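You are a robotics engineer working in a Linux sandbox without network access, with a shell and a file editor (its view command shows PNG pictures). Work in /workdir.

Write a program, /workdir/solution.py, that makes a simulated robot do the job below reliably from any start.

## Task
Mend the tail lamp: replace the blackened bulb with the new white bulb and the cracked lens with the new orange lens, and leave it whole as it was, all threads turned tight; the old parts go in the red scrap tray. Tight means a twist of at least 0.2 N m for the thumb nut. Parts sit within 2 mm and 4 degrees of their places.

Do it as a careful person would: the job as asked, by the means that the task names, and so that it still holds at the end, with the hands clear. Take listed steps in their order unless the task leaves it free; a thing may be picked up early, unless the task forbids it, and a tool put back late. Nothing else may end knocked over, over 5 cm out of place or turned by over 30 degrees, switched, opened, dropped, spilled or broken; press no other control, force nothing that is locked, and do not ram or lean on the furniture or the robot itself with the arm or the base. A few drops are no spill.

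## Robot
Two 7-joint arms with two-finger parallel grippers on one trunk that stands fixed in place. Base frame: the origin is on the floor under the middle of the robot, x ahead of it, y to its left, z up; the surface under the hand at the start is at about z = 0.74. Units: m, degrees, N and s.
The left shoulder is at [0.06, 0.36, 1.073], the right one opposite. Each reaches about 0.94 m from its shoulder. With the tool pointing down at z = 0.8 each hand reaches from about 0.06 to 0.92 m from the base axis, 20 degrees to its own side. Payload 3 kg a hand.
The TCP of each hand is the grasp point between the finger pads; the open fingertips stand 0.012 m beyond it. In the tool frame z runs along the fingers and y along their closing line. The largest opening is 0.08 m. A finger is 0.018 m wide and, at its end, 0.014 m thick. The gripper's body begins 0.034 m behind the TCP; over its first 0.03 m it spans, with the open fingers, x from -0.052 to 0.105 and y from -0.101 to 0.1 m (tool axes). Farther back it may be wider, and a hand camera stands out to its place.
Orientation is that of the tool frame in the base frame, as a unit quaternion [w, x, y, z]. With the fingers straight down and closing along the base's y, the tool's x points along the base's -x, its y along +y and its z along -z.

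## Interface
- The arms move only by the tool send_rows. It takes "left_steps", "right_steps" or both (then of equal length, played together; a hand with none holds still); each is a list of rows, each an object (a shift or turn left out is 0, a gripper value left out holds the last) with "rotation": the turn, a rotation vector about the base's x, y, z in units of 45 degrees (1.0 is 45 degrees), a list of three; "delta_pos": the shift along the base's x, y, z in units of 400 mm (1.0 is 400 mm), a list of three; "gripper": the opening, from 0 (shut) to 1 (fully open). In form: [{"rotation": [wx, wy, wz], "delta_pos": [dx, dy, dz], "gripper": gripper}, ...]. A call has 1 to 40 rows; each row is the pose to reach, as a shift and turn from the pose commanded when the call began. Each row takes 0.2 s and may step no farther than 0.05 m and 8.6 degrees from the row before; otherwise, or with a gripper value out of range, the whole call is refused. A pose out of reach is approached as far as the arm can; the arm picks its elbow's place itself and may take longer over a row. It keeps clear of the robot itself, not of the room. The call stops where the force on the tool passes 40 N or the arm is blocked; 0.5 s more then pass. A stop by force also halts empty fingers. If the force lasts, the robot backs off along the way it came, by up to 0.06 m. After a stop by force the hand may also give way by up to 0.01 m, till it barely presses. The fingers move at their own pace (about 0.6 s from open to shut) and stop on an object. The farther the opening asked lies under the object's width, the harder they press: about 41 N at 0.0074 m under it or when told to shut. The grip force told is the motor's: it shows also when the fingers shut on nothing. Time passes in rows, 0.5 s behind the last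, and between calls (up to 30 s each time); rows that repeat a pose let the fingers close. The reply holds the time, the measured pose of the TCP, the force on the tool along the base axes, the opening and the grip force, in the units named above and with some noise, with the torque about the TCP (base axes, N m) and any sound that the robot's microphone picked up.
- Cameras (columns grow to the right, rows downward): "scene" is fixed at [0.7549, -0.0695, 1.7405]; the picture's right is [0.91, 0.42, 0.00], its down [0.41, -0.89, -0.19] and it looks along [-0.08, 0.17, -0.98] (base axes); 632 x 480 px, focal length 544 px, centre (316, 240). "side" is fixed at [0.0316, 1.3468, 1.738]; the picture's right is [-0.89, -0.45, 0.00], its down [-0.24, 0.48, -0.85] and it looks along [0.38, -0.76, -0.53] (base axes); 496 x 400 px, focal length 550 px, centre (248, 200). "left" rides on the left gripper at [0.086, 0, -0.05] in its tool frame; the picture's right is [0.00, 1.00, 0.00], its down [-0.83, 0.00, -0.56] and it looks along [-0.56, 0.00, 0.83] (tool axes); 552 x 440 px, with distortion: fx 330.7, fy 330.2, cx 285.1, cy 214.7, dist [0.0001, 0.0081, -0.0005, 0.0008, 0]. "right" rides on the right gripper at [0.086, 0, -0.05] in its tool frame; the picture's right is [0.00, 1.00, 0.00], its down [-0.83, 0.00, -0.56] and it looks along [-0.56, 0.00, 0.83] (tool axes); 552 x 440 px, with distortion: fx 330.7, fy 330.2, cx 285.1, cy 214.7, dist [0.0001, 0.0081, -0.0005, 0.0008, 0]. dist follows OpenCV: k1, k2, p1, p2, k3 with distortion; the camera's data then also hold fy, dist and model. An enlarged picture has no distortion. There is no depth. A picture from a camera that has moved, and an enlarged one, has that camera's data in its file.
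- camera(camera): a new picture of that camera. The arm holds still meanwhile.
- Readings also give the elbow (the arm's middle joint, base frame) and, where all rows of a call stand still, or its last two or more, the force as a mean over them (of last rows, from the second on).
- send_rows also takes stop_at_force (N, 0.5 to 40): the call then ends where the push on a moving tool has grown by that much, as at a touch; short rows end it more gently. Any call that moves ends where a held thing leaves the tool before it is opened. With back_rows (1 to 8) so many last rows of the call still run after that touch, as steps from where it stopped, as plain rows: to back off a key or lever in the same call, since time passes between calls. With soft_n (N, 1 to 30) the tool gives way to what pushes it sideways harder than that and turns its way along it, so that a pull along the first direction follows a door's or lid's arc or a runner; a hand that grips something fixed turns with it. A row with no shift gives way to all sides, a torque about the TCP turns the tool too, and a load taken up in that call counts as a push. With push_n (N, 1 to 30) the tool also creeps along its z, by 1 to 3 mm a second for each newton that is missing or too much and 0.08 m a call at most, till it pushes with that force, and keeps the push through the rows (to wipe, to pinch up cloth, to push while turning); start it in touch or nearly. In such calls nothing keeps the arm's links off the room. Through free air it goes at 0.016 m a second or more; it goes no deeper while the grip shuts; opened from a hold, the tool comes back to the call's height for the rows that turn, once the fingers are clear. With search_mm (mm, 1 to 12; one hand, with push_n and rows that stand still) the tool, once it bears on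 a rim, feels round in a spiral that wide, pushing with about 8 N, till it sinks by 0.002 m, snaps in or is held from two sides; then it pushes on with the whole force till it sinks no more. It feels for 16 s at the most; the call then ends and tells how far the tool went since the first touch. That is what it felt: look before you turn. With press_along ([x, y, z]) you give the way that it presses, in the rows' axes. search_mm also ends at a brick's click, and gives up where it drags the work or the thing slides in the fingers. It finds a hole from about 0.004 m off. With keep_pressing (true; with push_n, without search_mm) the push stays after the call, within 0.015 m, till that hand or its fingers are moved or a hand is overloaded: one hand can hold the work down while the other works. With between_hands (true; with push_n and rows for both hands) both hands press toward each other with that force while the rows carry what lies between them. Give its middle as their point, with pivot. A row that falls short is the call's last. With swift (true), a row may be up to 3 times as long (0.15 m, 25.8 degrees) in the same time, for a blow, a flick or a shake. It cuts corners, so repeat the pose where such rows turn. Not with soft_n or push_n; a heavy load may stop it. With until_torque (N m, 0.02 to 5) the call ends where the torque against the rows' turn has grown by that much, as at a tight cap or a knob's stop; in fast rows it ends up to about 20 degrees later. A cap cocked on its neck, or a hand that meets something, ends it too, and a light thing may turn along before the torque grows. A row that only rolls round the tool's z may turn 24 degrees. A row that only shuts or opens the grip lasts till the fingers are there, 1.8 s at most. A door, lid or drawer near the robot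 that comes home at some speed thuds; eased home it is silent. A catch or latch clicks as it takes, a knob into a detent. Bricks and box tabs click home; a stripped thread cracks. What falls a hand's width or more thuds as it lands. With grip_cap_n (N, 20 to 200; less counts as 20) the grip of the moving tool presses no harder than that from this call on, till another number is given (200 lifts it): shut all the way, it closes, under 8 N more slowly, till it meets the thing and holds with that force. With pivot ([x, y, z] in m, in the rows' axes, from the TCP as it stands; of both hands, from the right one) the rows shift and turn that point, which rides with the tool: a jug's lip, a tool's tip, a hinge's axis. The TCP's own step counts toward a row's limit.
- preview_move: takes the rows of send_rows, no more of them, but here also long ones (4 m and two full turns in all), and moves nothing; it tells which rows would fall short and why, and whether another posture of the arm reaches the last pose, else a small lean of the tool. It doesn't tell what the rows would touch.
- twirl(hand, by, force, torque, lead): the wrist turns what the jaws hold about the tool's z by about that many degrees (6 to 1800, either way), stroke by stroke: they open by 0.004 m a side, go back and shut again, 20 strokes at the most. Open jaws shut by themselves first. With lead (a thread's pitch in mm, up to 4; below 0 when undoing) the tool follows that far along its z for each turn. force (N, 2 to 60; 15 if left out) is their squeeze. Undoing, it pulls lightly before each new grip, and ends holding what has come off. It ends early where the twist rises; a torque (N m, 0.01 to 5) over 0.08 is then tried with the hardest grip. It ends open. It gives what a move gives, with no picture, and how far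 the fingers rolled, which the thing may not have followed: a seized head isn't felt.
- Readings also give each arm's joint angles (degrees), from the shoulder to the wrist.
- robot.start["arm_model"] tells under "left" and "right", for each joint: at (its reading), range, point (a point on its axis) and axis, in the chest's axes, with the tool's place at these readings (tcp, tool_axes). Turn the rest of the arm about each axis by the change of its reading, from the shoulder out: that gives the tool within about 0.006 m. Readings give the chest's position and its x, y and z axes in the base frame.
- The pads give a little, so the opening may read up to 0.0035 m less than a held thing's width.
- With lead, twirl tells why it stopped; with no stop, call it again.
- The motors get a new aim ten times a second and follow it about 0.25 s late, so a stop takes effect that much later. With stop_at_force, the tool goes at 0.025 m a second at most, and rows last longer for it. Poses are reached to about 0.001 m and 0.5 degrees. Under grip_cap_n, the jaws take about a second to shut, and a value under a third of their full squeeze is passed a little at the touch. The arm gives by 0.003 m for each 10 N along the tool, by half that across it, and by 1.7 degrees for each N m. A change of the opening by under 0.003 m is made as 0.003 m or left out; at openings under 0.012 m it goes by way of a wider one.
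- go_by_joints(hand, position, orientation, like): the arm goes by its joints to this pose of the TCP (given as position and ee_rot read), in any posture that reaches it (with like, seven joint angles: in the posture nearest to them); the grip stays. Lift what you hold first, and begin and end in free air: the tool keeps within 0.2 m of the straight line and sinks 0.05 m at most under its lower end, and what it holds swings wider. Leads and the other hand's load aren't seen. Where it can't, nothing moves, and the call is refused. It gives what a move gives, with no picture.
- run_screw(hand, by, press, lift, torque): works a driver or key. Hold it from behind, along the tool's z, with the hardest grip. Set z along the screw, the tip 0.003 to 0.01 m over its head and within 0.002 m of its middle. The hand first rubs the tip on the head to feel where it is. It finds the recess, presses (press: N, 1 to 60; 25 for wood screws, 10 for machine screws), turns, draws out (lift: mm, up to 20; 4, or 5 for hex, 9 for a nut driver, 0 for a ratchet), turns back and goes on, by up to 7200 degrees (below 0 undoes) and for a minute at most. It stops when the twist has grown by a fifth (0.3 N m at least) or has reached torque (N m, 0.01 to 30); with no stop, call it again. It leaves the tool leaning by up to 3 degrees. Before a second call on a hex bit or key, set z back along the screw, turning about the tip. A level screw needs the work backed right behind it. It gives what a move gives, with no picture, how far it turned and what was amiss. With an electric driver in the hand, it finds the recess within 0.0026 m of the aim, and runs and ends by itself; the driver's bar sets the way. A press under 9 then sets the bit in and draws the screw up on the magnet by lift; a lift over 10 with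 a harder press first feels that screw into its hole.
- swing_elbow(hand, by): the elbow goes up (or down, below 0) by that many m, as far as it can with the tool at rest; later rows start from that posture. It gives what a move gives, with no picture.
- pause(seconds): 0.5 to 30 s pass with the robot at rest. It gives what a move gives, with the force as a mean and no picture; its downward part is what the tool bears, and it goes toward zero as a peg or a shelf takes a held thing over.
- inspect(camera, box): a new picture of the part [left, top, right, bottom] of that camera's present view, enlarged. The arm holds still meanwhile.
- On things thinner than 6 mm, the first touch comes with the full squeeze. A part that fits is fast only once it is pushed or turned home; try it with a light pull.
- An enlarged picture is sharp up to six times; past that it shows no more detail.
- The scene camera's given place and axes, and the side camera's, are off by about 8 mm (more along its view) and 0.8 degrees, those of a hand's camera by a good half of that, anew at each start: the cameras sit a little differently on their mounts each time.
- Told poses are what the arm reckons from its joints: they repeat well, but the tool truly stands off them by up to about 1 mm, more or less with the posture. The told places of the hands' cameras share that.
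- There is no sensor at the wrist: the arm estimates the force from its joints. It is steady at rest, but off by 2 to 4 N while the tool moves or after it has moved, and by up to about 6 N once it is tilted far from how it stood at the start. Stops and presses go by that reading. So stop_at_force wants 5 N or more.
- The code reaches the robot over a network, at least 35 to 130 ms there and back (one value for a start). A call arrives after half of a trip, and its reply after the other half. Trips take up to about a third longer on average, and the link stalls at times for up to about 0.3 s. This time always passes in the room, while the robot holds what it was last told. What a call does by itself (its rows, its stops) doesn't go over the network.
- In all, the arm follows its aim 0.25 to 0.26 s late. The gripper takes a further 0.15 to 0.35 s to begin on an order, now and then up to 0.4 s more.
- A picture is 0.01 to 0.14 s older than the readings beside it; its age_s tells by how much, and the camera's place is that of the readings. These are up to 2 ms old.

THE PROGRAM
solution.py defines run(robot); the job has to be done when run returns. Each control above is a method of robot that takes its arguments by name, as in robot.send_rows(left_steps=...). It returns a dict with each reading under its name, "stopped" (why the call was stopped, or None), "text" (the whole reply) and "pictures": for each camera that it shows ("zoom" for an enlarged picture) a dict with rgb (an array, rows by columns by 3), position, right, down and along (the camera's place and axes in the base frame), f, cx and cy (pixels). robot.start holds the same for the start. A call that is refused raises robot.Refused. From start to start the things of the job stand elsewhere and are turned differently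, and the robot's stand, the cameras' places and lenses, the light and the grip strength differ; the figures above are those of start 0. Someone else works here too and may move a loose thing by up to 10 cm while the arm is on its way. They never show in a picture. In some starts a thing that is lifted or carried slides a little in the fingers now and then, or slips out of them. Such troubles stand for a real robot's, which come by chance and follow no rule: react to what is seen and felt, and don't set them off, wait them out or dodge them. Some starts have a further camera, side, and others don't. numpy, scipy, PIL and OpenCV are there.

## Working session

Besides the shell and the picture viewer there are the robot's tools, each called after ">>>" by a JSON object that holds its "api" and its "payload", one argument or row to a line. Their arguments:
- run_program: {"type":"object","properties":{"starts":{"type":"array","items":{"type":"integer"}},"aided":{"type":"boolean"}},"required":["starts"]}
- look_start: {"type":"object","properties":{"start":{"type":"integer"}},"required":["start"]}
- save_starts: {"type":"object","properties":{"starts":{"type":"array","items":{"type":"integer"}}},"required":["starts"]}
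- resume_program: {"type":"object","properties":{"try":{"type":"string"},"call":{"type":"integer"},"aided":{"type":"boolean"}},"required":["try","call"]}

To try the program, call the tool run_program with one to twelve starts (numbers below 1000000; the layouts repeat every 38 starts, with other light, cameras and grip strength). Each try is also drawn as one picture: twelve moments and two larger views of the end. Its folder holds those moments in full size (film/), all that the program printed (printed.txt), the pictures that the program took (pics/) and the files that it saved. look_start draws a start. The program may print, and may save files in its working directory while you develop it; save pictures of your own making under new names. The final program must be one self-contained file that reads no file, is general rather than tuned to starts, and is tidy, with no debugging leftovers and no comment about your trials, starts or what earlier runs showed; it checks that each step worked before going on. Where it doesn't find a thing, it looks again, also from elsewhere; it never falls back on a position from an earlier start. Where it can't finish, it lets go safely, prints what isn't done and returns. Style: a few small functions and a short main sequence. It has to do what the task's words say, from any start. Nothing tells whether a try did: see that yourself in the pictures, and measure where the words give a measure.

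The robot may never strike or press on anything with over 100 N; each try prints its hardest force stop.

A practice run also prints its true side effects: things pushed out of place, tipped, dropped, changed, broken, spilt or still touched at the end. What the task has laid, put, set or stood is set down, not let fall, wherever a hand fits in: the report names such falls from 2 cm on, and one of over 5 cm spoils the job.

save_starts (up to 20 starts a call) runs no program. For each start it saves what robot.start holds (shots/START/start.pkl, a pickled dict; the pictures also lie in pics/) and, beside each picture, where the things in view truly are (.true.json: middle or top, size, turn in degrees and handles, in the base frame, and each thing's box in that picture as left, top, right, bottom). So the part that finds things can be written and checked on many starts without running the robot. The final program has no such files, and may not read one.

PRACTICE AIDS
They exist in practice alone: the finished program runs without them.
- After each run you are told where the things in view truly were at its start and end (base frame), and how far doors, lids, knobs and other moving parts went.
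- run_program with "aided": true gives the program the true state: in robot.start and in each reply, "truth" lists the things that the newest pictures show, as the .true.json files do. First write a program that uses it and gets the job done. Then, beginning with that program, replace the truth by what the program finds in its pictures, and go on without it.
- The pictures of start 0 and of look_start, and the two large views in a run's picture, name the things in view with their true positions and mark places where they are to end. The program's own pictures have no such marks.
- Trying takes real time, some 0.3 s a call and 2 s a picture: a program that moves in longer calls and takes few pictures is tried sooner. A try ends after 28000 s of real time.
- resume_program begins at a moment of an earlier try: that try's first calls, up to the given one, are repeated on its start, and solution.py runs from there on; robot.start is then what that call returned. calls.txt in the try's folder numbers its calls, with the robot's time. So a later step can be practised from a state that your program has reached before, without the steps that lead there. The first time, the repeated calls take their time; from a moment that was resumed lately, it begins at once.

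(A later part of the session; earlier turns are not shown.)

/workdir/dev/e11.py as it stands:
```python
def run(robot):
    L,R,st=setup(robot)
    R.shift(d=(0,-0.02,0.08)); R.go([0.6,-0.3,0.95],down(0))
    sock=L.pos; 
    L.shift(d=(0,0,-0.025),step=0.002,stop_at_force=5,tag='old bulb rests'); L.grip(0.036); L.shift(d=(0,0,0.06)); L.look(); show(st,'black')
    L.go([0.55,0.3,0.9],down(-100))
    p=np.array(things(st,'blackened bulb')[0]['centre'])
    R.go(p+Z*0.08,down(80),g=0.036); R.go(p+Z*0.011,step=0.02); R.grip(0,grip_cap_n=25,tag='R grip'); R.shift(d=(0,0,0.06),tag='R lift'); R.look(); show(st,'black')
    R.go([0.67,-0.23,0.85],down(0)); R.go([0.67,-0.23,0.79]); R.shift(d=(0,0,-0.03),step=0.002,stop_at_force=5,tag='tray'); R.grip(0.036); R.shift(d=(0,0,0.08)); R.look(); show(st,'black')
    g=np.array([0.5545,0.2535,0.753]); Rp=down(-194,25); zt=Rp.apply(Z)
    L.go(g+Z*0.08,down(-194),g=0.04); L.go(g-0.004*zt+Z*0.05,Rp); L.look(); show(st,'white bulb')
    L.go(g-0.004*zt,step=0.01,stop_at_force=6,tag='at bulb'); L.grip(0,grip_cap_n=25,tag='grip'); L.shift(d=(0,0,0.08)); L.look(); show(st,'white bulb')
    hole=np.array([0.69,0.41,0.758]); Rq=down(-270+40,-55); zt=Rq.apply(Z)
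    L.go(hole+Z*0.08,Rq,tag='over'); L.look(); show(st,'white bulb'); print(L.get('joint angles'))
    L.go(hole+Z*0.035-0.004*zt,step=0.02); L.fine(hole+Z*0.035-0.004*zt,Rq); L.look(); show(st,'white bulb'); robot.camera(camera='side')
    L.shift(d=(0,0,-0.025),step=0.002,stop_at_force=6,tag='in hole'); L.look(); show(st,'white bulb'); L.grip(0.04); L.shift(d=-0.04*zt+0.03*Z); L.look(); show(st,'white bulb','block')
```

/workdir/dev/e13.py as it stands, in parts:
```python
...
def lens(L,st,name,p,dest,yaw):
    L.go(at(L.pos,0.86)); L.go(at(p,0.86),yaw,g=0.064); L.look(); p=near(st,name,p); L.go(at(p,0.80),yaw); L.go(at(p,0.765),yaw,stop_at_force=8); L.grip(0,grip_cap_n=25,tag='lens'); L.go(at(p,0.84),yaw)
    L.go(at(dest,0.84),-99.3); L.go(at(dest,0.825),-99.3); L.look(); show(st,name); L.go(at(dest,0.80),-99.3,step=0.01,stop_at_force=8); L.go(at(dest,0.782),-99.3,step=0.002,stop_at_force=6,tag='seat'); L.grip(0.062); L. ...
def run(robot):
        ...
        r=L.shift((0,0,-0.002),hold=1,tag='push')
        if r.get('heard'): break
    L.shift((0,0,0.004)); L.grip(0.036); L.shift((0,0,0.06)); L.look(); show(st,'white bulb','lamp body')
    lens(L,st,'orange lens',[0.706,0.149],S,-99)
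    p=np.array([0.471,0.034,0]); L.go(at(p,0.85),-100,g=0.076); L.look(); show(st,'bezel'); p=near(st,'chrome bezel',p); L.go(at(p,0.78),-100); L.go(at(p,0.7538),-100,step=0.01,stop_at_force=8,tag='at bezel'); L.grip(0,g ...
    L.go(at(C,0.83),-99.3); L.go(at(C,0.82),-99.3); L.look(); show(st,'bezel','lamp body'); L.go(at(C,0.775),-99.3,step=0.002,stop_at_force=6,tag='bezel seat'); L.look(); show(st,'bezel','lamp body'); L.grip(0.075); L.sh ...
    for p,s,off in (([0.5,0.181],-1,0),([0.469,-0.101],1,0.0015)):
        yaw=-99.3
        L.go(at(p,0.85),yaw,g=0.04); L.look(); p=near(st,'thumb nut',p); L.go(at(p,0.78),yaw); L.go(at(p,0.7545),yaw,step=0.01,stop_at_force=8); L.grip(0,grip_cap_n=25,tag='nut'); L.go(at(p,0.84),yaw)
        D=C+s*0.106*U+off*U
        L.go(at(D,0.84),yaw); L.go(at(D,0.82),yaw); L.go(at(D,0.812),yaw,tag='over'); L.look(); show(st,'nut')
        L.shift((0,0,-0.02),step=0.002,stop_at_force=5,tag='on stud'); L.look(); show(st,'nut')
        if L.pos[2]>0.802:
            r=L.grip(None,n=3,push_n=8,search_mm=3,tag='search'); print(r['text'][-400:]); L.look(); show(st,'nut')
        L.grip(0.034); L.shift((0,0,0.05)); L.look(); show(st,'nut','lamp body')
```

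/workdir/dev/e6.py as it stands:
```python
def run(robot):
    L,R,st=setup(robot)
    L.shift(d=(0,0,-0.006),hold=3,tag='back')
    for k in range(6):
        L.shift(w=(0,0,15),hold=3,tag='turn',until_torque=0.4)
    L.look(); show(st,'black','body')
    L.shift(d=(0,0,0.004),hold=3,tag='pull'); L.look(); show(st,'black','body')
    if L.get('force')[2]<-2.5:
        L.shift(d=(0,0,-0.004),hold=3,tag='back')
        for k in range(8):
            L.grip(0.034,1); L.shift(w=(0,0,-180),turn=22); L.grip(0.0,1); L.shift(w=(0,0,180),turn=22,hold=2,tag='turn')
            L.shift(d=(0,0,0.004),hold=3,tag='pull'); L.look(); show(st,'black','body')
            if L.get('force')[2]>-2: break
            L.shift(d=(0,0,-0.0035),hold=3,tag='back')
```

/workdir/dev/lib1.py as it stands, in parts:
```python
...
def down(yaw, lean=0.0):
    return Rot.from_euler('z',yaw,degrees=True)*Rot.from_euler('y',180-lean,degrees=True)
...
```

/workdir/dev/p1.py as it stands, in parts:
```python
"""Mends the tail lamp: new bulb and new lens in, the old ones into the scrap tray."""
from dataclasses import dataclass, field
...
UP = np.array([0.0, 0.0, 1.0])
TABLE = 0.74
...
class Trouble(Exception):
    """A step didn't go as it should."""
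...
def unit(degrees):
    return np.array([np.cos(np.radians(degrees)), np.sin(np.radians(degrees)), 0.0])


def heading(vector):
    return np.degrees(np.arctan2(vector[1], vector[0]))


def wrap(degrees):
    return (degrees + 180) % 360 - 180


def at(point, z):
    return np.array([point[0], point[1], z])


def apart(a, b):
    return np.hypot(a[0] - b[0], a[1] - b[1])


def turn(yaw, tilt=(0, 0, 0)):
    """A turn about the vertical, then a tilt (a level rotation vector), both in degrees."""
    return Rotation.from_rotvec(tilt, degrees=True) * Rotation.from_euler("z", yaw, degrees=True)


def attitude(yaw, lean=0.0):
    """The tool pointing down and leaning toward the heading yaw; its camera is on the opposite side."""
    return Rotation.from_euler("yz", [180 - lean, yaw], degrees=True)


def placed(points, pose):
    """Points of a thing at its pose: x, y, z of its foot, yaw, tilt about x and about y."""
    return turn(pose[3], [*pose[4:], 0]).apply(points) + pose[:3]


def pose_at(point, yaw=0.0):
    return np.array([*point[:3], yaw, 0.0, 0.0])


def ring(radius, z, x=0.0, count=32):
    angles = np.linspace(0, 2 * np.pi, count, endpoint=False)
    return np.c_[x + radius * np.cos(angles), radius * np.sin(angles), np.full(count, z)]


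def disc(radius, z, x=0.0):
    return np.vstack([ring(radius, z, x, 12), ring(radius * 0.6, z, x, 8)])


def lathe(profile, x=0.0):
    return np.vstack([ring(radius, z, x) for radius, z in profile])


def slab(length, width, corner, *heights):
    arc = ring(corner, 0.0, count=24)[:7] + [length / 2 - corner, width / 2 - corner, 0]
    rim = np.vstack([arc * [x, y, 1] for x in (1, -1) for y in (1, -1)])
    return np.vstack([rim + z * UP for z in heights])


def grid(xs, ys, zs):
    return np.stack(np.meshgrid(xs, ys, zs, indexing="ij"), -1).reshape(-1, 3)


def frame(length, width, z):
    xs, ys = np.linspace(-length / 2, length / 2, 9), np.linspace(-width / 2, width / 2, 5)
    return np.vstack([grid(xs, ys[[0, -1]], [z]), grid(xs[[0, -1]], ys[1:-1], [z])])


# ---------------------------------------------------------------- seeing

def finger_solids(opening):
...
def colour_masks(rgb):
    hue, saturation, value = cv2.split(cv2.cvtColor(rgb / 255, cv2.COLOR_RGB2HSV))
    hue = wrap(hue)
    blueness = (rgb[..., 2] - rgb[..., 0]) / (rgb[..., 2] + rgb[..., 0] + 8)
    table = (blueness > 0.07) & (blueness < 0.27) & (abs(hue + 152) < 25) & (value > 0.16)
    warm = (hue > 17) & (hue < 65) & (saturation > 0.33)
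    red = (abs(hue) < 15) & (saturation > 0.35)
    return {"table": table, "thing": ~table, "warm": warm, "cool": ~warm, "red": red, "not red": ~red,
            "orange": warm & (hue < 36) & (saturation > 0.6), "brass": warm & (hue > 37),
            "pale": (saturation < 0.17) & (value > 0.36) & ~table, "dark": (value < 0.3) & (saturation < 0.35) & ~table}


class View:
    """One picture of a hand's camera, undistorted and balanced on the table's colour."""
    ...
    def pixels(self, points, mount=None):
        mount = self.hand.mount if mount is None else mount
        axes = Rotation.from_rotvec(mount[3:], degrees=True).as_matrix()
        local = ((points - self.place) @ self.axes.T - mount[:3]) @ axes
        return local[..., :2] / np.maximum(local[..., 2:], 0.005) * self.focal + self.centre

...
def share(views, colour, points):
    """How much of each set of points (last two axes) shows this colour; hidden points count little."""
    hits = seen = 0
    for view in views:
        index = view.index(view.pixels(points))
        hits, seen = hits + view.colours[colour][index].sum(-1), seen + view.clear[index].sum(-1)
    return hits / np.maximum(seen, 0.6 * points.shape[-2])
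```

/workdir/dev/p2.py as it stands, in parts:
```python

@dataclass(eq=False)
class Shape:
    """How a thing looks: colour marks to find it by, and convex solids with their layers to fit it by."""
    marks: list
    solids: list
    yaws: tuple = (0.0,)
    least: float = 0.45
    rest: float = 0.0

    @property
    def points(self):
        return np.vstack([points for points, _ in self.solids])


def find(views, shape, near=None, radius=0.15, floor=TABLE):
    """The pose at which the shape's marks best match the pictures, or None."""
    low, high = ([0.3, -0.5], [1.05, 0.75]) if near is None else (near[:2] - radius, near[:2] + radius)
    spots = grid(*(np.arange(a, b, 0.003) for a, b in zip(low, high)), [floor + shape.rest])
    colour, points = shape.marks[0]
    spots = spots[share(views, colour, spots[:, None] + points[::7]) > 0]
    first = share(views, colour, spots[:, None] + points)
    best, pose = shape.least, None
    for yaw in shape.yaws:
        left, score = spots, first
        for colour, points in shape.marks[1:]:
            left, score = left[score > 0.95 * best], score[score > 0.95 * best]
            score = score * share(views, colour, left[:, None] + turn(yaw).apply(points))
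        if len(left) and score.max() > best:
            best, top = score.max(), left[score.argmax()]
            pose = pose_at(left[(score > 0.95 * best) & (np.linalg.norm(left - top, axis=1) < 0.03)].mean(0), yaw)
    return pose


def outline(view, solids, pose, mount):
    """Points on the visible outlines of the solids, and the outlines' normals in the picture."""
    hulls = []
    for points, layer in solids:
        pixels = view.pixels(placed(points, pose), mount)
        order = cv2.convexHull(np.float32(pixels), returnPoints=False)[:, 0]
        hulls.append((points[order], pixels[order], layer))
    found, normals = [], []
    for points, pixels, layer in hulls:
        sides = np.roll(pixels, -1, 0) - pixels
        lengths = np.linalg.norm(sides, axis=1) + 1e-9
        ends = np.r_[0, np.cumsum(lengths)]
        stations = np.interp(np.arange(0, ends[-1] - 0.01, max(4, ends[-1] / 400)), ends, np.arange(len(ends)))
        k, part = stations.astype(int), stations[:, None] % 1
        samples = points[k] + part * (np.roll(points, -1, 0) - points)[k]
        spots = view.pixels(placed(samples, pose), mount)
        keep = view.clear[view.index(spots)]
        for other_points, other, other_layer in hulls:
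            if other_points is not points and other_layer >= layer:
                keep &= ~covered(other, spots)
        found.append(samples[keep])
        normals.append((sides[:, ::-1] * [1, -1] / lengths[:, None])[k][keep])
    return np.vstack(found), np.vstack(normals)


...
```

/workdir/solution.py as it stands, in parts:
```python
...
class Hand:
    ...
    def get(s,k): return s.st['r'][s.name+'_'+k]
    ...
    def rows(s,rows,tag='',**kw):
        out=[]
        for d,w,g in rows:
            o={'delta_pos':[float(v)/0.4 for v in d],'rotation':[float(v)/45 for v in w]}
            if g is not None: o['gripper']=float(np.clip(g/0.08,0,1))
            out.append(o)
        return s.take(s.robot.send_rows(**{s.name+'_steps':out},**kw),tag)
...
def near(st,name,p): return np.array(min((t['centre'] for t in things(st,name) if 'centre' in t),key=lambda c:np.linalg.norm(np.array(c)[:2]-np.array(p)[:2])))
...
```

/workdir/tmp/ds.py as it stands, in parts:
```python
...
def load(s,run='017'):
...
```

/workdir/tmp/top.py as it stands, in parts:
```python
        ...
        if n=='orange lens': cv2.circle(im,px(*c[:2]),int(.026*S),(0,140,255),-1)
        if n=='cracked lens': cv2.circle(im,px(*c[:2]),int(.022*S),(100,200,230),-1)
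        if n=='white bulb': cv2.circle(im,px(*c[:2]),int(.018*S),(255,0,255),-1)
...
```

View /workdir/tmp/m.png

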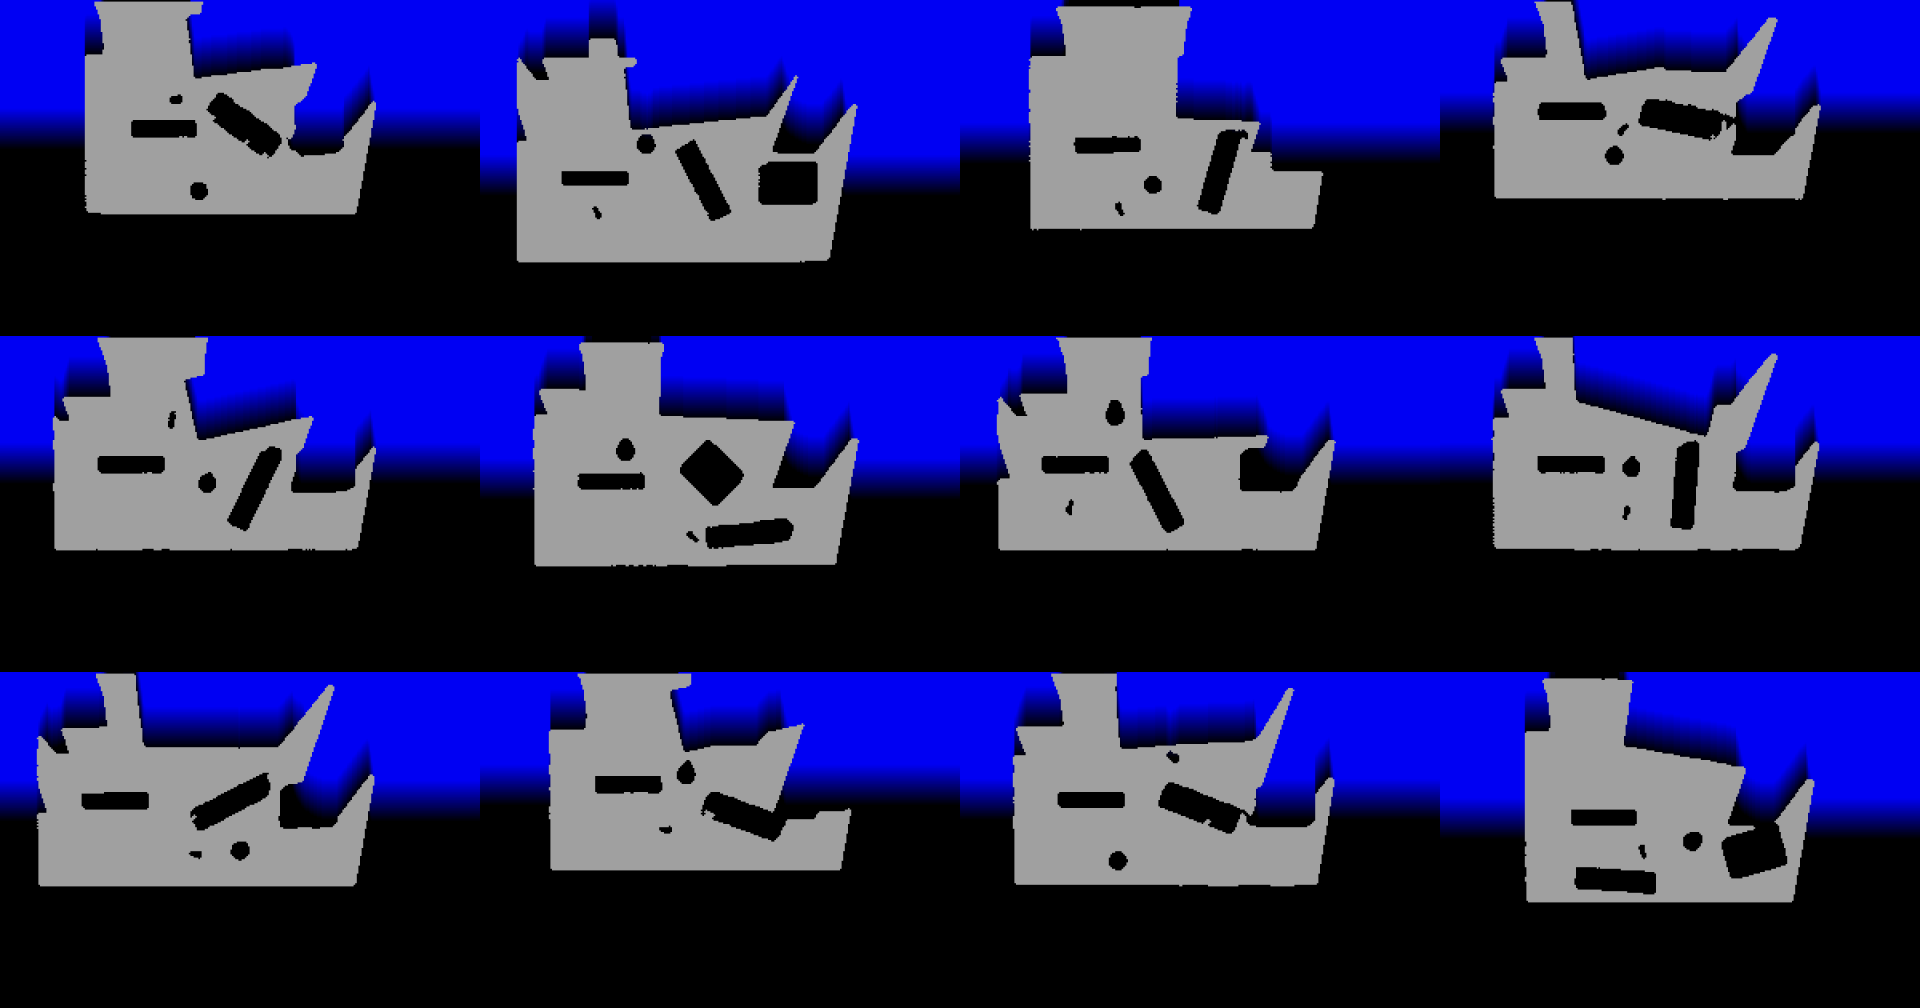

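```bash
cd /workdir && python3 - <<'E'
import re
p=open('dev/p1.py').read()
p=p.replace('''"orange": warm & (hue < 36) & (saturation > 0.6), "brass": warm & (hue > 37),''','''"orange": orange, "tan": warm & ~orange, "brass": warm & (hue > 37),''')
p=p.replace('''    red = (abs(hue) < 15)''','''    orange = warm & (hue < 34) & (saturation > 0.68)
    red = (abs(hue) < 15)''')
p=p.replace('''# ---------------------------------------------------------------- seeing
''','''def subdivided(corners, step):
    """A way through these poses (x, y, z, yaw, lean) in steps that the arm accepts."""
    legs = [corners[:1]]
    for start, end in zip(corners, corners[1:]):
        count = max(np.linalg.norm((end - start)[:3]) / step, np.linalg.norm((end - start)[3:]) / 7.5)
        legs.append(np.linspace(start, end, int(np.ceil(count)) + 1)[1:])
    return np.vstack(legs)


# ---------------------------------------------------------------- seeing
''')
open('dev/p1.py','w').write(p)

p=open('dev/p2.py').read()
a=p.index('@dataclass'); b=p.index('def outline')
p=p[:a]+'''@dataclass(eq=False)
class Shape:
    """How a thing looks: colour marks to find it by, and convex solids with their layers to fit it by."""
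    round_marks: list
    solids: list
    turning_marks: list = ()
    period: int = 0
    least: float = 0.45
    rest: float = 0.0

    @property
    def points(self):
        return np.vstack([np.zeros(3), *(points for points, _ in self.solids)])


def sifted(views, marks, spots, scores, least, yaw=0.0):
    for colour, points in marks:
        scores = scores * share(views, colour, spots[:, None] + turn(yaw).apply(points))
        spots, scores = spots[scores > least], scores[scores > least]
    return spots, scores


def find(views, shape, near=None, radius=0.13, floor=TABLE):
    """The pose at which the shape's marks best match the pictures, or None."""
    low, high = ([0.3, -0.5], [1.05, 0.75]) if near is None else (near[:2] - radius, near[:2] + radius)
    spots = grid(*(np.arange(a, b, 0.003) for a, b in zip(low, high)), [floor + shape.rest])
    colour, points = shape.round_marks[0]
    spots = spots[share(views, colour, spots[:, None] + points[::7]) > 0]
    candidates = sifted(views, shape.round_marks, spots, 1.0, shape.least)
    best, pose = shape.least, None
    for yaw in range(0, shape.period + 1, 4):
        spots, scores = sifted(views, shape.turning_marks, *candidates, 0.95 * best, yaw)
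        if len(spots) and scores.max() > best:
            best, top = scores.max(), spots[scores.argmax()]
            pose = pose_at(spots[(scores > 0.95 * best) & (np.linalg.norm(spots - top, axis=1) < 0.03)].mean(0), yaw)
    return pose


'''+p[b:]
open('dev/p2.py','w').write(p)
E
cat > dev/p3.py <<'E'


# ---------------------------------------------------------------- the things

STUD, SOCKET = 0.106, -0.062
FACE, BEZEL_TOP, LENS_SEAT, LENS_TOP, TRAY_FLOOR = 0.028, 0.038, 0.022, 0.062, 0.004
LAMP_FOOT = frame(0.256, 0.072, 0.0)
LENS_DOME = [(0.0219, 0.024), (0.0206, 0.032), (0.017, 0.037), (0.010, 0.040)]
LENS_SOLIDS = [(lathe([(0.026, 0.0), (0.026, 0.005)]), 0), (lathe([(0.022, 0.005)] + LENS_DOME), 0)]
GLOBE = lathe([(0.013 * np.cos(a), 0.013 * np.sin(a)) for a in np.linspace(-1.4, 1.4, 15)])
BULB_SOLIDS = [(np.vstack([GLOBE, ring(0.007, -0.015)]), 0), (lathe([(0.007, -0.031), (0.007, -0.015)]), 0)]
ON_ITS_SIDE = Rotation.from_euler("y", -80, degrees=True)


def lens_shapes(colour):
    return [Shape([(colour, disc(0.015, 0.022)), ("cool", ring(0.04, 0.02)), ("table", ring(0.04, 0.008))], LENS_SOLIDS)]


def bulb_shapes(colour):
    """Standing, and lying with its base toward its yaw; the origin is the middle of the globe."""
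    globe = [(colour, disc(0.009, 0.0)), ("table", ring(0.02, 0.0))]
    base = [("warm", ON_ITS_SIDE.apply(grid([0.0], [-0.004, 0.0, 0.004], [-0.028, -0.024, -0.02])))]
    lying = [(ON_ITS_SIDE.apply(points), 0) for points, _ in BULB_SOLIDS]
    return [Shape(globe, BULB_SOLIDS, least=0.3, rest=0.031), Shape(globe, lying, base, 360, least=0.25, rest=0.013)]


NUT = Shape([("brass", disc(0.0095, 0.011)), ("table", ring(0.021, 0.008))],
            [(lathe([(0.0126, 0.0055), (0.0126, 0.0145), (0.012, 0.0153)]), 0)], least=0.55)
BEZEL = Shape([("thing", ring(0.026, 0.01)), ("table", disc(0.012, 0.01))],
              [(slab(0.24, 0.057, 0.012, 0.0102), 0)] + [(ring(0.023, 0.0102, x), 1) for x in (SOCKET, 0, -SOCKET)],
              [("thing", grid([-0.114, -0.094, -0.031, 0.031, 0.094, 0.114], [-0.018, 0.018], [0.01])),
               ("table", np.vstack([disc(0.012, 0.01, SOCKET), disc(0.012, 0.01, -SOCKET)]))], 180, least=0.25)
TRAY = Shape([("red", ring(0.048, 0.015))],
             [(np.vstack([slab(0.16, 0.12, 0.008, 0.03), slab(0.156, 0.116, 0.008, 0.002)]), 0)],
             [("red", frame(0.145, 0.105, 0.026)), ("not red", frame(0.185, 0.145, 0.02))], 180, least=0.3)
LAMP = Shape([("red", disc(0.014, 0.052)), ("not red", ring(0.04, 0.04))], [],
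             [("pale", disc(0.014, 0.052, -SOCKET)), ("thing", frame(0.23, 0.05, FACE)),
              ("table", frame(0.3, 0.12, 0.015))], 360, least=0.25)


@dataclass(eq=False)
class Part:
    """A loose thing: its shapes, how wide and how high it is gripped, its seat in the lamp, and where it is."""
    name: str
    shapes: list
    width: float = 0.0
    grip: float = 0.0
    seat: tuple = (0.0, 0.0, 0.0)
    place: str = "table"
    pose: np.ndarray = None
    shape: Shape = field(init=False)

    def __post_init__(self):
        self.shape = self.shapes[0]

    @property
    def lying(self):
        return self.shape is not self.shapes[0]

    def outline(self):
        return placed(self.shape.points, self.pose)


def measure(views, part, near=None, radius=0.13):
    """Looks for the part on the table, and notes its pose if it is there."""
    best, pose, shape = 0.5, None, None
    for candidate in part.shapes:
        rough = find(views, candidate, near, radius)
        if rough is not None:
            fine, _, matched = fit(views, candidate.solids, rough, [0.004, 0.004, 0, 6.0 * bool(candidate.period), 0, 0])
            if matched > best:
                best, pose, shape = matched, fine, candidate
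    if pose is None:
        return False
    if shape.period == 180 and part.pose is not None and abs(wrap(pose[3] - part.pose[3])) > 90:
        pose[3] -= 180
    part.pose, part.shape, part.place = pose, shape, "table"
    return True


# ---------------------------------------------------------------- moving

class Hand:
    """One arm: its readings, its camera, what it holds, and its moves."""

    def __init__(self, robot, name, readings):
        self.robot, self.name, self.readings = robot, name, readings
        self.side = 1 if name == "left" else -1
        self.shoulder = np.array([0.06, 0.36 * self.side, 1.073])
        self.rest = np.array([0.4, 0.42 * self.side, 1.04])
        self.gain, self.mount = None, np.zeros(6)
        self.load, self.hang, self.load_turn, self.load_stance = None, None, None, None

    @property
    def pos(self):
        return np.array(self.readings[f"{self.name}_position"])

    @property
    def rot(self):
        return Rotation.from_quat(np.roll(self.readings[f"{self.name}_ee_rot"], -1))

    @property
    def opening(self):
        return self.readings[f"{self.name}_gripper_width"]

    @property
    def push(self):
        return self.readings[f"{self.name}_force"][2]

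    @property
    def stance(self):
        yaw, pitch, _ = (self.rot * attitude(0).inv()).as_euler("ZYX", degrees=True)
        return self.unwound(self.pos, yaw), -pitch

    def bearing(self, points):
        return heading((points[..., :2] - self.shoulder[:2]).T)

    def twist(self, points, yaw):
        """How far this yaw lies from the middle of the wrist's range."""
        return wrap(yaw - self.bearing(points) + 45 * self.side)

    def unwound(self, point, yaw):
        return self.bearing(point) - 45 * self.side + self.twist(point, yaw)

    def along(self, pose):
        """The easier of the two yaws along a long thing."""
        return pose[3] + 180 * (abs(self.twist(pose, pose[3])) > 110 - 40 * (self.side < 0))

    def strain(self, points, yaw, lean=0.0):
        """Zero well within the arm's reach and the wrist's turn, one at their ends, and fast growing beyond."""
        along = attitude(yaw, lean).apply(UP)
        flange = points - 0.207 * along - self.shoulder
        deep = flange @ along
        stretch = np.hypot(deep, np.sqrt((flange ** 2).sum(-1) - deep ** 2) - 0.088)
        return np.maximum(0, np.maximum((stretch - 0.66) / 0.052, (abs(self.twist(points, yaw)) - 125) / 28)) ** 4

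    def within_reach(self, point, radius=0.75):
        centre = at(self.shoulder, point[2])
        return centre + (point - centre) * min(1.0, radius / apart(point, centre))

    def load_solids(self, grown=1.12):
        if self.load is None:
            return []
        return [self.load_turn.apply(points) * grown + self.hang for points, _ in self.load.shape.solids]

    def over_spot(self, rot):
        """Where the TCP stands, from the spot on which the load touches down."""
        if self.load is None:
            return np.zeros(3)
        return -at(rot.apply(self.hang), rot.apply(np.vstack([self.hang, *self.load_solids(1.0)]))[:, 2].min())

    def picture(self):
        return self.robot.camera(camera=self.name)["pictures"][self.name]

    def send(self, rows, **options):
        """Plays rows of (shift, turn, opening); a stop that wasn't asked for, or a lost load, is trouble."""
        steps = [{"delta_pos": (np.array(shift) / 0.4).tolist(), "rotation": (np.array(spin) / 45).tolist(),
                  **({} if opening is None else {"gripper": float(np.clip(opening / 0.08, 0, 1))})}
                 for shift, spin, opening in rows]
        try:
            reply = self.robot.send_rows(**{f"{self.name}_steps": steps}, **options)
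        except self.robot.Refused as refusal:
            raise Trouble(f"a move was refused: {refusal}")
        self.readings.update(reply)
        if self.load and ("left the tool" in (reply["stopped"] or "") or self.opening < self.load.width - 0.008):
            lost, self.load = self.load, None
            lost.place, lost.pose = "lost", pose_at(at(self.pos, TABLE), lost.pose[3])
            raise Trouble(f"the {lost.name} slipped out of the fingers")
        if reply["stopped"] and not {"stop_at_force", "until_torque", "push_n"} & set(options):
            raise Trouble(f"the {self.name} hand was stopped: {reply['stopped']}")
        return reply

    def way(self, point, yaw, lean, step):
        return subdivided(np.array([[*self.pos, *self.stance], [*point, self.unwound(point, yaw), lean]]), step)

    def follow(self, way, opening=None, **options):
        """Goes along a way; tells whether it was stopped by a touch."""
        point, rot = self.pos, self.rot
        for first in range(1, len(way), 22):
            poses = [(row[:3], attitude(*row[3:])) for row in way[first:first + 22]]
            rows = [(p - point, (r * rot.inv()).as_rotvec(degrees=True), opening) for p, r in poses]
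            if self.send(rows, **options)["stopped"]:
                return True
            point, rot = poses[-1]
        return False

    def go(self, point, yaw, lean=0.0, step=0.04, **options):
        return self.follow(self.way(point, yaw, lean, step), **options)

    def settle(self, point, yaw, lean=0.0):
        for _ in range(3):
            if np.linalg.norm(point - self.pos) > 0.0004 or abs(wrap(yaw - self.stance[0])) > 0.4:
                self.go(point, yaw, lean)

    def shift(self, by, step=0.03, hold=0, **options):
        count = int(np.linalg.norm(by) / step) + 1
        return self.send([(by * min(k / count, 1), np.zeros(3), None) for k in range(1, count + hold + 1)], **options)

    def touch_down(self, depth):
        """Goes down slowly; tells whether it met something."""
        return bool(self.shift(-depth * UP, 0.002, stop_at_force=5)["stopped"])

    def grip(self, opening, **options):
        return self.send([(np.zeros(3), np.zeros(3), opening)], **options)

    def clasp(self, name, width, squeeze, spare=0.003):
        self.grip(0.0, grip_cap_n=squeeze)
        if not -0.003 < self.opening - width < spare:
            raise Trouble(f"the fingers didn't close on the {name}")

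    def carry(self, part, stance):
        self.load, self.load_stance, part.place = part, stance, "hand"
        self.hang = self.rot.inv().apply(part.pose[:3] - self.pos) * [1, 0, 1]
        self.load_turn = self.rot.inv() * turn(part.pose[3])

    def let_go(self, by=0.016):
        self.load = None
        self.grip(min(0.08, self.opening + by))

    def back_off(self, by=0.045):
        self.shift(by * (0.6 * UP - 0.4 * self.rot.apply(UP)))

    def retire(self):
        if apart(self.pos, self.rest) > 0.05:
            homeward = self.pos + 0.06 * (self.rest - self.pos) / apart(self.rest, self.pos)
            self.go(at(homeward, max(self.pos[2], 0.95)), *self.stance)
            self.go(self.rest, 0.0, opening=0.08)


def hand_points(opening):
    """Points on the fingers, the gripper's body, its camera and the wrist, in the tool frame."""
    across = np.linspace(-0.101, 0.101, 15)
    return np.vstack([grid([-0.009, 0.009], np.outer([1, -1], [opening / 2, opening / 2 + 0.014]).ravel(), [0.012]),
                      grid([-0.034, -0.017, 0, 0.017, 0.034], across, [-0.034]), grid([-0.052, 0.052], across, [-0.064]),
                      grid([0.068, 0.086, 0.105], [-0.02, 0, 0.02], [-0.034]), ring(0.06, -0.12), ring(0.075, -0.2)])


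# ---------------------------------------------------------------- the table

class Room:
    """Which cells of the table have been seen bare."""
    CELL, CORNER, SIZE = 0.005, np.array([0.15, -0.65]), (210, 300)

    def __init__(self):
        xs, ys = (corner + self.CELL * np.arange(size) for corner, size in zip(self.CORNER, self.SIZE))
        self.cells = grid(xs, ys, [TABLE]).reshape(*self.SIZE, 3)
        self.bare = np.zeros(self.SIZE, bool)

    def index(self, points):
        cells = np.rint((points[..., :2] - self.CORNER) / self.CELL).astype(int)
        return tuple(np.moveaxis(np.clip(cells, 0, np.array(self.SIZE) - 1), -1, 0))

    def note(self, views, afresh=False):
        bare = self.bare & (not afresh)
        for view in views:
            seen = view.colours["table"][view.index(view.pixels(self.cells))]
            bare |= ndimage.binary_closing(ndimage.binary_opening(seen))
        patches, count = ndimage.label(bare)
        if count:
            self.bare = patches == np.bincount(patches[bare]).argmax()

    def leaflet(self, known):
        """Heights of the leaflet: a wide covered area behind the table's near edge, which slopes back."""
        if not self.bare.any():
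            return np.zeros(self.SIZE)
        edge = np.percentile(self.cells[self.bare][:, 0], 1)
        covered_area = ~self.bare & ~known & (self.cells[..., 0] > edge + 0.2)
        wide = ndimage.distance_transform_edt(covered_area) * self.CELL > 0.085
        area = covered_area & (ndimage.distance_transform_edt(~wide) * self.CELL < 0.125)
        return np.minimum(2.1 * self.CELL * np.cumsum(area, 0), 0.27) * area

    def under(self, points, margin=0.0):
        """The cells under the convex outline of these points."""
        mask = np.zeros(self.SIZE, np.uint8)
        cv2.fillConvexPoly(mask, cv2.convexHull(np.int32(np.c_[self.index(points)[::-1]])), 1)
        return ndimage.distance_transform_edt(mask == 0) * self.CELL <= margin

    def depths(self, heights, points):
        """How deep each point lies in what stands on the table; below zero over it."""
        return heights[self.index(points)] + TABLE - points[..., 2]

    def overlap(self, heights, points):
        return np.maximum(self.depths(heights, points) - 0.001, 0).sum(-1)
E
cat > dev/p4.py <<'E'


# ---------------------------------------------------------------- the bench

SURVEY = {"left": [(0.58, 0.45, -20), (0.68, 0.33, -10), (0.56, 0.12, -22)],
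          "right": [(0.62, -0.08, -10), (0.58, -0.35, -20)]}
LOW = 0.045
TIP_FROM, TIP_TO = 25.0, -55.0


class Bench:
    """What is known of the things on the table, and how the hands find, take and lay them."""

    def __init__(self, robot):
        readings = dict(robot.start)
        self.hands = self.left, self.right = Hand(robot, "left", readings), Hand(robot, "right", readings)
        self.room, self.reserved = Room(), False
        self.lamp = self.lamp_home = None
        self.tray = Part("scrap tray", [TRAY])
        self.nuts = [Part("thumb nut", [NUT], 0.0242, 0.0145, (x, 0, BEZEL_TOP), "lamp") for x in (-STUD, STUD)]
        self.bezel = Part("bezel", [BEZEL], 0.0565, 0.0138, (0, 0, FACE), "lamp")
        self.old_lens = Part("cracked lens", lens_shapes("tan"), 0.0438, 0.025, (SOCKET, 0, LENS_SEAT), "lamp")
        self.new_lens = Part("new lens", lens_shapes("orange"), 0.0438, 0.025, (SOCKET, 0, LENS_SEAT))
        self.old_bulb = Part("blackened bulb", bulb_shapes("dark"), 0.024, 0.006, (SOCKET, 0, 0.037), "lamp")
        self.new_bulb = Part("new bulb", bulb_shapes("pale"), 0.024, 0.006, (SOCKET, 0, 0.037))
        self.parts = [*self.nuts, self.bezel, self.old_lens, self.new_lens, self.old_bulb, self.new_bulb]

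    def on_lamp(self, x, y=0.0, z=0.0):
        return placed(np.array([x, y, z]), self.lamp)

    def seat_of(self, part):
        return pose_at(self.on_lamp(*part.seat), self.lamp[3])

    def lamp_solids(self):
        """The lamp as it should look now, its round parts first."""
        closed = self.bezel.place == "lamp"
        dome = [(0.023, BEZEL_TOP) if closed else (0.022, FACE)] + [(r, z + LENS_SEAT) for r, z in LENS_DOME]
        lenses = [0, -SOCKET] + [SOCKET] * ("lamp" in (self.old_lens.place, self.new_lens.place))
        solids = [(lathe(dome, x), 3) for x in lenses]
        for nut in self.nuts:
            stud = lathe([(0.0028, BEZEL_TOP if closed else FACE), (0.0028, 0.052)], nut.seat[0])
            solids.append((NUT.solids[0][0] + nut.seat if nut.place == "lamp" else stud, 3))
        if closed:
            solids.append((BEZEL.solids[0][0] + FACE * UP, 1))
        else:
            solids += [(ring(0.0268, FACE, x), 1) for x in (SOCKET, 0, -SOCKET)]
            if len(lenses) == 2 and "lamp" in (self.old_bulb.place, self.new_bulb.place):
                solids.append((GLOBE + self.new_bulb.seat, 3))
        return solids + [(slab(0.248, 0.064, 0.01, FACE), 0)]

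    def heights(self, *ignored):
        """The height of everything on the table but the ignored things, grown by a margin."""
        room = self.room
        things = [(part, part.outline(), part.shape.points[:, 2].max() + part.shape.rest)
                  for part in [self.tray, *self.parts] if part.pose is not None and part.place in ("table", "tray")]
        things += [] if self.lamp is None else [("lamp", placed(LAMP_FOOT, self.lamp), LENS_TOP)]
        known = np.any([room.under(points, 0.012) for _, points, _ in things], 0) if things else np.False_
        heights = np.maximum(LOW * ~(room.bare | known), room.leaflet(known))
        for thing, points, height in things:
            if thing not in ignored:
                heights[room.under(points)] = max(height, 0.02)
                if thing is self.tray:
                    heights[room.under(placed(frame(0.14, 0.1, 0), thing.pose))] = 0.0
        return ndimage.maximum_filter(heights, 3)

    # ------------------------------------------------------------ getting about

    def travel(self, hand, point, yaw, lean=0.0, opening=None):
        """Goes to a pose or just above it, rising only as far as what lies on the way demands."""
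        (self.right if hand is self.left else self.left).retire()
        points = np.vstack([hand_points(max(hand.opening, opening or 0)), *hand.load_solids(1.0)])
        heights = np.maximum(ndimage.maximum_filter(self.heights(), 5), LOW - 0.008)
        way = hand.way(point, yaw, lean, 0.03)
        lifts = [self.room.depths(heights, attitude(*row[3:]).apply(points) + row[:3]).max() + 0.008 for row in way]
        high = way + np.outer(ndimage.maximum_filter1d(np.maximum(lifts, 0), 3), [0, 0, 1, 0, 0])
        hand.follow(subdivided(np.vstack([way[0], high]), 0.045), opening)

    def plan(self, hand, spots, stances, opening, heights, costs=0.0):
        """Of these spots and stances (best first), the pair that is in reach and leaves the hand most room."""
        points = np.vstack([hand_points(opening), *(solid[::3] for solid in hand.load_solids(1.0))])
        roomy, best, choice = ndimage.maximum_filter(heights, 9), np.inf, None
        for rank, (yaw, lean) in enumerate(stances):
            rot = attitude(yaw, lean)
            tcps = spots + hand.over_spot(rot)
            body = tcps[:, None] + rot.apply(points)
            total = (costs + 0.01 * rank + 0.3 * hand.strain(tcps, yaw, lean) + 20 * self.room.overlap(heights, body)
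                     + 0.15 * np.tanh(4 * self.room.overlap(roomy, body)))
            if total.min() < best:
                best, choice = total.min(), (tcps[total.argmin()], yaw, lean)
        if best > 4:
            raise Trouble(f"the {hand.name} hand finds no room or doesn't reach")
        return choice

    # ------------------------------------------------------------ looking

    def look(self, hand):
        view = View(hand, hand.picture())
        self.room.note([view])
        return view

    def look_round(self):
        views = []
        for hand in self.hands:
            for x, y, lean in SURVEY[hand.name]:
                self.travel(hand, np.array([x, y, 1.12]), 0.0, lean, 0.08)
                views.append(self.look(hand))
        return views

    def look_down(self, hand, point, yaw, height=0.92):
        self.travel(hand, hand.within_reach(at(point[:3] - 0.055 * unit(yaw), height)), yaw, opening=0.08)
        return self.look(hand)

    def find_lamp(self, views, near=None):
        pose = find(views, LAMP, near, 0.16)
        if pose is None:
            raise Trouble("the lamp isn't to be seen")
        self.lamp = fit(views, self.lamp_solids(), pose, [0.008, 0.008, 0, 4, 0, 0])[0]

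    def track(self, view):
        """Refines the lamp's pose; tells whether it was where it had been."""
        pose, _, matched = fit([view], self.lamp_solids(), self.lamp, [0.003, 0.003, 0, 1.5, 0, 0])
        if matched > 0.55:
            self.lamp = pose
        return matched > 0.55

    def see_lamp(self, hand):
        for wide in (False, True, True):
            view = self.look_down(hand, self.lamp, hand.along(self.lamp))
            if self.track(view):
                return view
            try:
                self.find_lamp(*((self.look_round(), None) if wide else ([view], self.lamp)))
            except Trouble:
                continue
        raise Trouble("the lamp doesn't look as it should")

    def calibrate(self, hand, others):
        """Finds how the hand's camera truly sits, from four sides of the lamp."""
        point = hand.within_reach(at(self.lamp, 0.92), 0.74)
        point[0] = min(point[0], 0.74)
        views = []
        for angle in (90, 0, -90, -180):
            self.travel(hand, point, hand.bearing(point) + angle * hand.side, opening=0.08)
            views.append(View(hand, hand.picture()))
        solids, mount_slack = self.lamp_solids(), [0.004] * 3 + [0.5] * 3
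        pose, hand.mount, _ = fit(views, solids[:5], self.lamp, [0.008, 0.008, 0, 3, 0, 0], mount_slack,
                                  (24, 20, 16, 12, 8, 5, 3))
        pose, hand.mount, matched = fit(views + [view for view in others if view.hand is hand], solids, pose,
                                        [0.005, 0.005, 0, 3, 0, 0], mount_slack)
        if matched < 0.65:
            hand.mount = np.zeros(6)
            raise Trouble(f"the {hand.name} camera's pictures don't agree")
        self.lamp = pose
        return views

    def locate(self, hand, part):
        """Finds a part on the table: where it was last, round that place, then from all over."""
        if part.pose is not None:
            for angle in (0, -90 * hand.side):
                view = self.look_down(hand, part.pose, hand.bearing(part.pose) + angle, 0.95)
                if measure([view], part, part.pose, 0.02) or measure([view], part, part.pose, 0.2):
                    return view
        if not measure(self.look_round(), part):
            raise Trouble(f"the {part.name} isn't to be seen")
        view = self.look_down(hand, part.pose, hand.bearing(part.pose))
        measure([view], part, part.pose, 0.03)
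        return view

    def observe(self, hand, part):
        """A close look at a part; tells whether it lies where it was thought to."""
        view, before = self.look(hand), part.pose
        if part.place == "lamp":
            if not self.track(view):
                self.see_lamp(hand)
            part.pose = self.seat_of(part)
        elif not (measure([view], part, before, 0.015) or measure([view], part, before)):
            self.locate(hand, part)
            return False
        return apart(before, part.pose) < 0.006 and (not part.shape.period or abs(wrap(before[3] - part.pose[3])) < 8)

    # ------------------------------------------------------------ taking and laying

    def grips(self, hand, part):
        """The stances in which a part may be gripped, best first."""
        work, out = hand.along(self.lamp), hand.bearing(part.pose)
        if part.place == "lamp":
            return [(work, 0.0)]
        if part is self.bezel:
            return [(part.pose[3], 0.0), (part.pose[3] + 180, 0.0)]
        leaning = [(out + 180 + hand.side * angle, -lean) for lean in (15, 26, 36, 45) for angle in (0, 20, 40, -20)]
        if part.lying:
            across = [(part.pose[3] + angle, 0.0) for angle in (0, 180, 25, -25, 155, -155)]
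            return [(part.pose[3], TIP_FROM)] * 15 + across + leaning
        return [(work + angle, 0.0) for angle in (0, 20, -20, 40, -40, 60, -60, 90, -90, 120, 150, 180)] + leaning

    def reach_for(self, hand, part, stances=None, above=0.0):
        """Brings the open fingers round a part, following it if it has been moved; returns the stance."""
        if part.place == "lamp":
            part.pose = self.seat_of(part)
        elif part.place == "lost" or part.pose is None:
            self.locate(hand, part)
        opening = min(0.078, part.width + 0.018)
        for _ in range(4):
            heights = self.heights(part, "lamp" if part.place == "lamp" else None)
            point, yaw, lean = self.plan(hand, part.pose[None, :3] + (part.grip + above) * UP,
                                         stances or self.grips(hand, part), opening, heights)
            if part.lying and abs(np.sin(np.radians(yaw - part.pose[3]))) > 0.2:
                opening = 0.075
            self.travel(hand, point + 0.05 * UP, yaw, lean, opening)
            if self.observe(hand, part) and apart(hand.pos, point) < 0.01:
                point = part.pose[:3] + (part.grip + above) * UP
                self.lower(hand, point, yaw, lean, part.name)
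                return yaw, lean
        raise Trouble(f"the {part.name} doesn't stay in one place")

    @staticmethod
    def lower(hand, point, yaw, lean, name):
        hand.settle(at(point, hand.pos[2]), yaw, lean)
        if hand.go(point + 0.002 * UP, yaw, lean, step=0.01, stop_at_force=8) or apart(hand.pos, point) > 0.004:
            raise Trouble(f"the hand met something on its way to the {name}")
        hand.go(point, yaw, lean)

    def pick(self, hand, part):
        stance = self.reach_for(hand, part)
        seated = part.place == "lamp"
        hand.clasp(part.name, part.width, 200 if part is self.bezel else 28, 0.022 if part.lying else 0.003)
        if seated and hand.shift(0.02 * UP, 0.004, stop_at_force=8)["stopped"]:
            raise Trouble(f"the {part.name} doesn't come off")
        part.pose[2] += 0.02 * seated
        hand.carry(part, stance)
        hand.shift(0.025 * UP)

    def set_down(self, hand, spots, stances, heights, costs=0.0):
        part = hand.load
        point, yaw, lean = self.plan(hand, spots, stances, min(0.08, hand.opening + 0.016), heights, costs)
        self.travel(hand, point + 0.02 * UP, yaw, lean)
        if not hand.go(point + 0.008 * UP, yaw, lean, step=0.01, stop_at_force=6):
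            hand.touch_down(0.02)
        if hand.pos[2] > point[2] + 0.014:
            self.room.bare &= ~self.room.under(point[None], 0.04)
            raise Trouble(f"something is in the way of the {part.name}")
        part.pose = pose_at(at(hand.pos + hand.rot.apply(hand.hang), spots[0, 2] + part.shape.rest),
                            part.pose[3] + yaw - hand.load_stance[0])
        part.place = "table"
        hand.let_go()
        hand.back_off()

    def park(self, hand):
        """Lays the load on a free spot near by; a bulb that is held for it is stood up."""
        part, (held_yaw, lean) = hand.load, hand.load_stance
        spots = self.room.cells[::3, ::3][self.room.bare[::3, ::3]]
        reach = np.linalg.norm((spots - hand.shoulder)[:, :2], axis=1)
        spots, reach = spots[(reach > 0.36) & (reach < 0.73)], reach[(reach > 0.36) & (reach < 0.73)]
        yaws = hand.along(self.lamp) + np.array([0, 25, -25, 50, -50, 80])
        if part.lying and lean == TIP_FROM:
            yaws, lean = -15 - 30 * np.arange(4), TIP_TO
        elif part.lying:
            yaws = held_yaw - part.pose[3] + np.array([-45, -15, -75, 15, -105, 45, -135])
        elif lean:
            yaws = held_yaw + np.array([0, 20, -20, 40])
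        costs = 0.5 * np.linalg.norm((spots - hand.pos)[:, :2], axis=1) + np.maximum(reach - 0.64, 0)
        self.set_down(hand, spots, [(yaw, lean) for yaw in yaws], np.maximum(self.heights(), LOW * self.reserved), costs)
        if lean == TIP_TO:
            part.shape, part.pose[2] = part.shapes[0], TABLE + part.shapes[0].rest

    def fetch(self, part):
        """Takes a part upright in the left hand; what lies far off or on its side is first set down well."""
        for _ in range(4):
            self.pick(self.left, part)
            if not part.lying and self.left.load_stance[1] == 0:
                return
            self.park(self.left)
        raise Trouble(f"the {part.name} can't be taken upright")

    def offer(self, part, entry):
        """Lowers a part to its seat till it touches; returns how far over the seat it stands."""
        hand = self.left
        self.see_lamp(hand)
        self.fetch(part)
        yaw = hand.along(self.lamp)
        hang = attitude(yaw).apply(hand.hang)
        self.travel(hand, self.on_lamp(*part.seat) + 0.07 * (part is self.bezel) * unit(yaw - 90) - hang + 0.03 * UP, yaw)
        if not self.track(self.look(hand)):
            raise Trouble("the lamp has been moved")
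        point = self.on_lamp(*part.seat) - hang
        self.travel(hand, point + 0.03 * UP, yaw)
        hand.settle(at(point, hand.pos[2]), yaw)
        if not hand.go(point + (entry + 0.005) * UP, yaw, step=0.01, stop_at_force=6):
            hand.settle(point + (entry + 0.005) * UP, yaw)
            hand.touch_down(entry + 0.009)
        if hand.pos[2] - point[2] > entry - 0.0035:
            hand.send([(np.zeros(3), np.zeros(3), None)] * 3, push_n=8, search_mm=4)
        return hand.pos[2] - point[2]

    def release(self, part):
        part.place, part.shape = "lamp", part.shapes[0]
        self.left.let_go()
        self.left.back_off()

    def recover(self):
        """Frees both hands: a load is laid down, anything else is let go."""
        for hand in reversed(self.hands):
            if hand.load is None:
                hand.let_go()
            if hand.pos[2] < 0.87:
                hand.back_off()
        for hand in self.hands:
            if hand.load:
                self.park(hand)
E
cat > dev/p5.py <<'E'


# ---------------------------------------------------------------- the steps

STROKE, STROKE_LEAD, THREAD = 80.0, 0.00022, 0.006
LAMP_GRIP = 0.0315


def survey(bench):
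    views = bench.look_round()
    bench.find_lamp([view for view in views if view.hand is bench.left])
    for hand in reversed(bench.hands):
        views += bench.calibrate(hand, views)
    bench.room.note(views, afresh=True)
    bench.lamp_home = bench.lamp.copy()
    for part in (bench.tray, bench.new_lens, bench.new_bulb):
        if not measure(views, part):
            bench.locate(bench.right if part is bench.tray else bench.left, part)


def work_pose(bench):
    """The nearest pose of the lamp, by a free way, at which both hands can work on it."""
    room, lamp = bench.room, bench.lamp
    heights = bench.heights("lamp", bench.new_lens, bench.new_bulb)
    heights[room.under(placed(LAMP_FOOT, lamp), 0.008)] = 0.0
    roomy, leaflet = ndimage.maximum_filter(heights, 7), ndimage.distance_transform_edt(heights < 0.06) * room.CELL
    shifts = grid(0.015 * np.arange(-18, 9), 0.015 * np.arange(-16, 17), [0.0])
    best, goal = 3.0, None
    for yaw in [lamp[3], *range(-114, -65, 8)]:
        turned, centres = wrap(yaw - lamp[3]), lamp[:3] + shifts
        moved = np.linalg.norm(shifts, axis=1) + 0.001 * abs(turned)
        costs = moved + 0.03 * (moved > 0) + 2 * (abs(wrap(yaw + 90)) > 27)
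        for stage in np.linspace(0.125, 1, 8):
            foot = lamp[:3] + stage * shifts[:, None] + turn(lamp[3] + stage * turned).apply(LAMP_FOOT)
            costs += 20 * room.overlap(heights, foot)
        costs += 0.3 * room.overlap(roomy, foot) * (moved > 0)
        for x in (-STUD, STUD):
            nuts = centres + x * unit(yaw) + 0.05 * UP
            costs += bench.left.strain(nuts, yaw) + 10 * np.maximum(0.135 - leaflet[room.index(nuts)], 0)
        costs += 0.5 * bench.right.strain(centres + SOCKET * unit(yaw) + 0.05 * UP, yaw + 180)
        if costs.min() < best:
            best, goal = costs.min(), pose_at(centres[costs.argmin()], yaw)
    if goal is None:
        raise Trouble("there is no room to work on the lamp")
    return goal


def slide_lamp(bench, goal):
    """Takes the lamp by its sides and slides it over the table."""
    hand, offsets = bench.left, np.array([0.0, -0.03, 0.03, -0.06, 0.06, -0.085])
    if apart(bench.lamp, goal) < 0.01 and abs(wrap(bench.lamp[3] - goal[3])) < 4:
        return
    bench.see_lamp(hand)
    yaw, grips = hand.along(bench.lamp), grid(offsets, [0.0], [LAMP_GRIP])
    end_yaw, heights = yaw + wrap(goal[3] - bench.lamp[3]), bench.heights("lamp")
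    at_end = placed(grips, goal)[:, None] + attitude(end_yaw).apply(hand_points(0.08))
    costs = abs(offsets) + 0.3 * hand.strain(placed(grips, goal), end_yaw) + 10 * bench.room.overlap(heights, at_end)
    point, _, _ = bench.plan(hand, placed(grips, bench.lamp), [(yaw, 0.0)], 0.08, heights, costs)
    grip = turn(-bench.lamp[3]).apply(point - bench.lamp[:3])
    bench.travel(hand, point + 0.06 * UP, yaw, opening=0.08)
    if not bench.track(bench.look(hand)):
        raise Trouble("the lamp has been moved")
    bench.lower(hand, placed(grip, bench.lamp), hand.along(bench.lamp), 0.0, "lamp")
    hand.clasp("lamp", 0.064, 200, 0.005)
    hand.go(placed(grip, goal), end_yaw, step=0.005, stop_at_force=18)
    bench.lamp = pose_at(hand.pos - turn(goal[3] + hand.stance[0] - end_yaw).apply(grip), goal[3] + hand.stance[0] - end_yaw)
    bench.lamp[2] = TABLE
    hand.let_go()
    hand.back_off(0.06)
    bench.see_lamp(hand)
    if apart(bench.lamp, goal) > 0.012 or abs(wrap(bench.lamp[3] - goal[3])) > 6:
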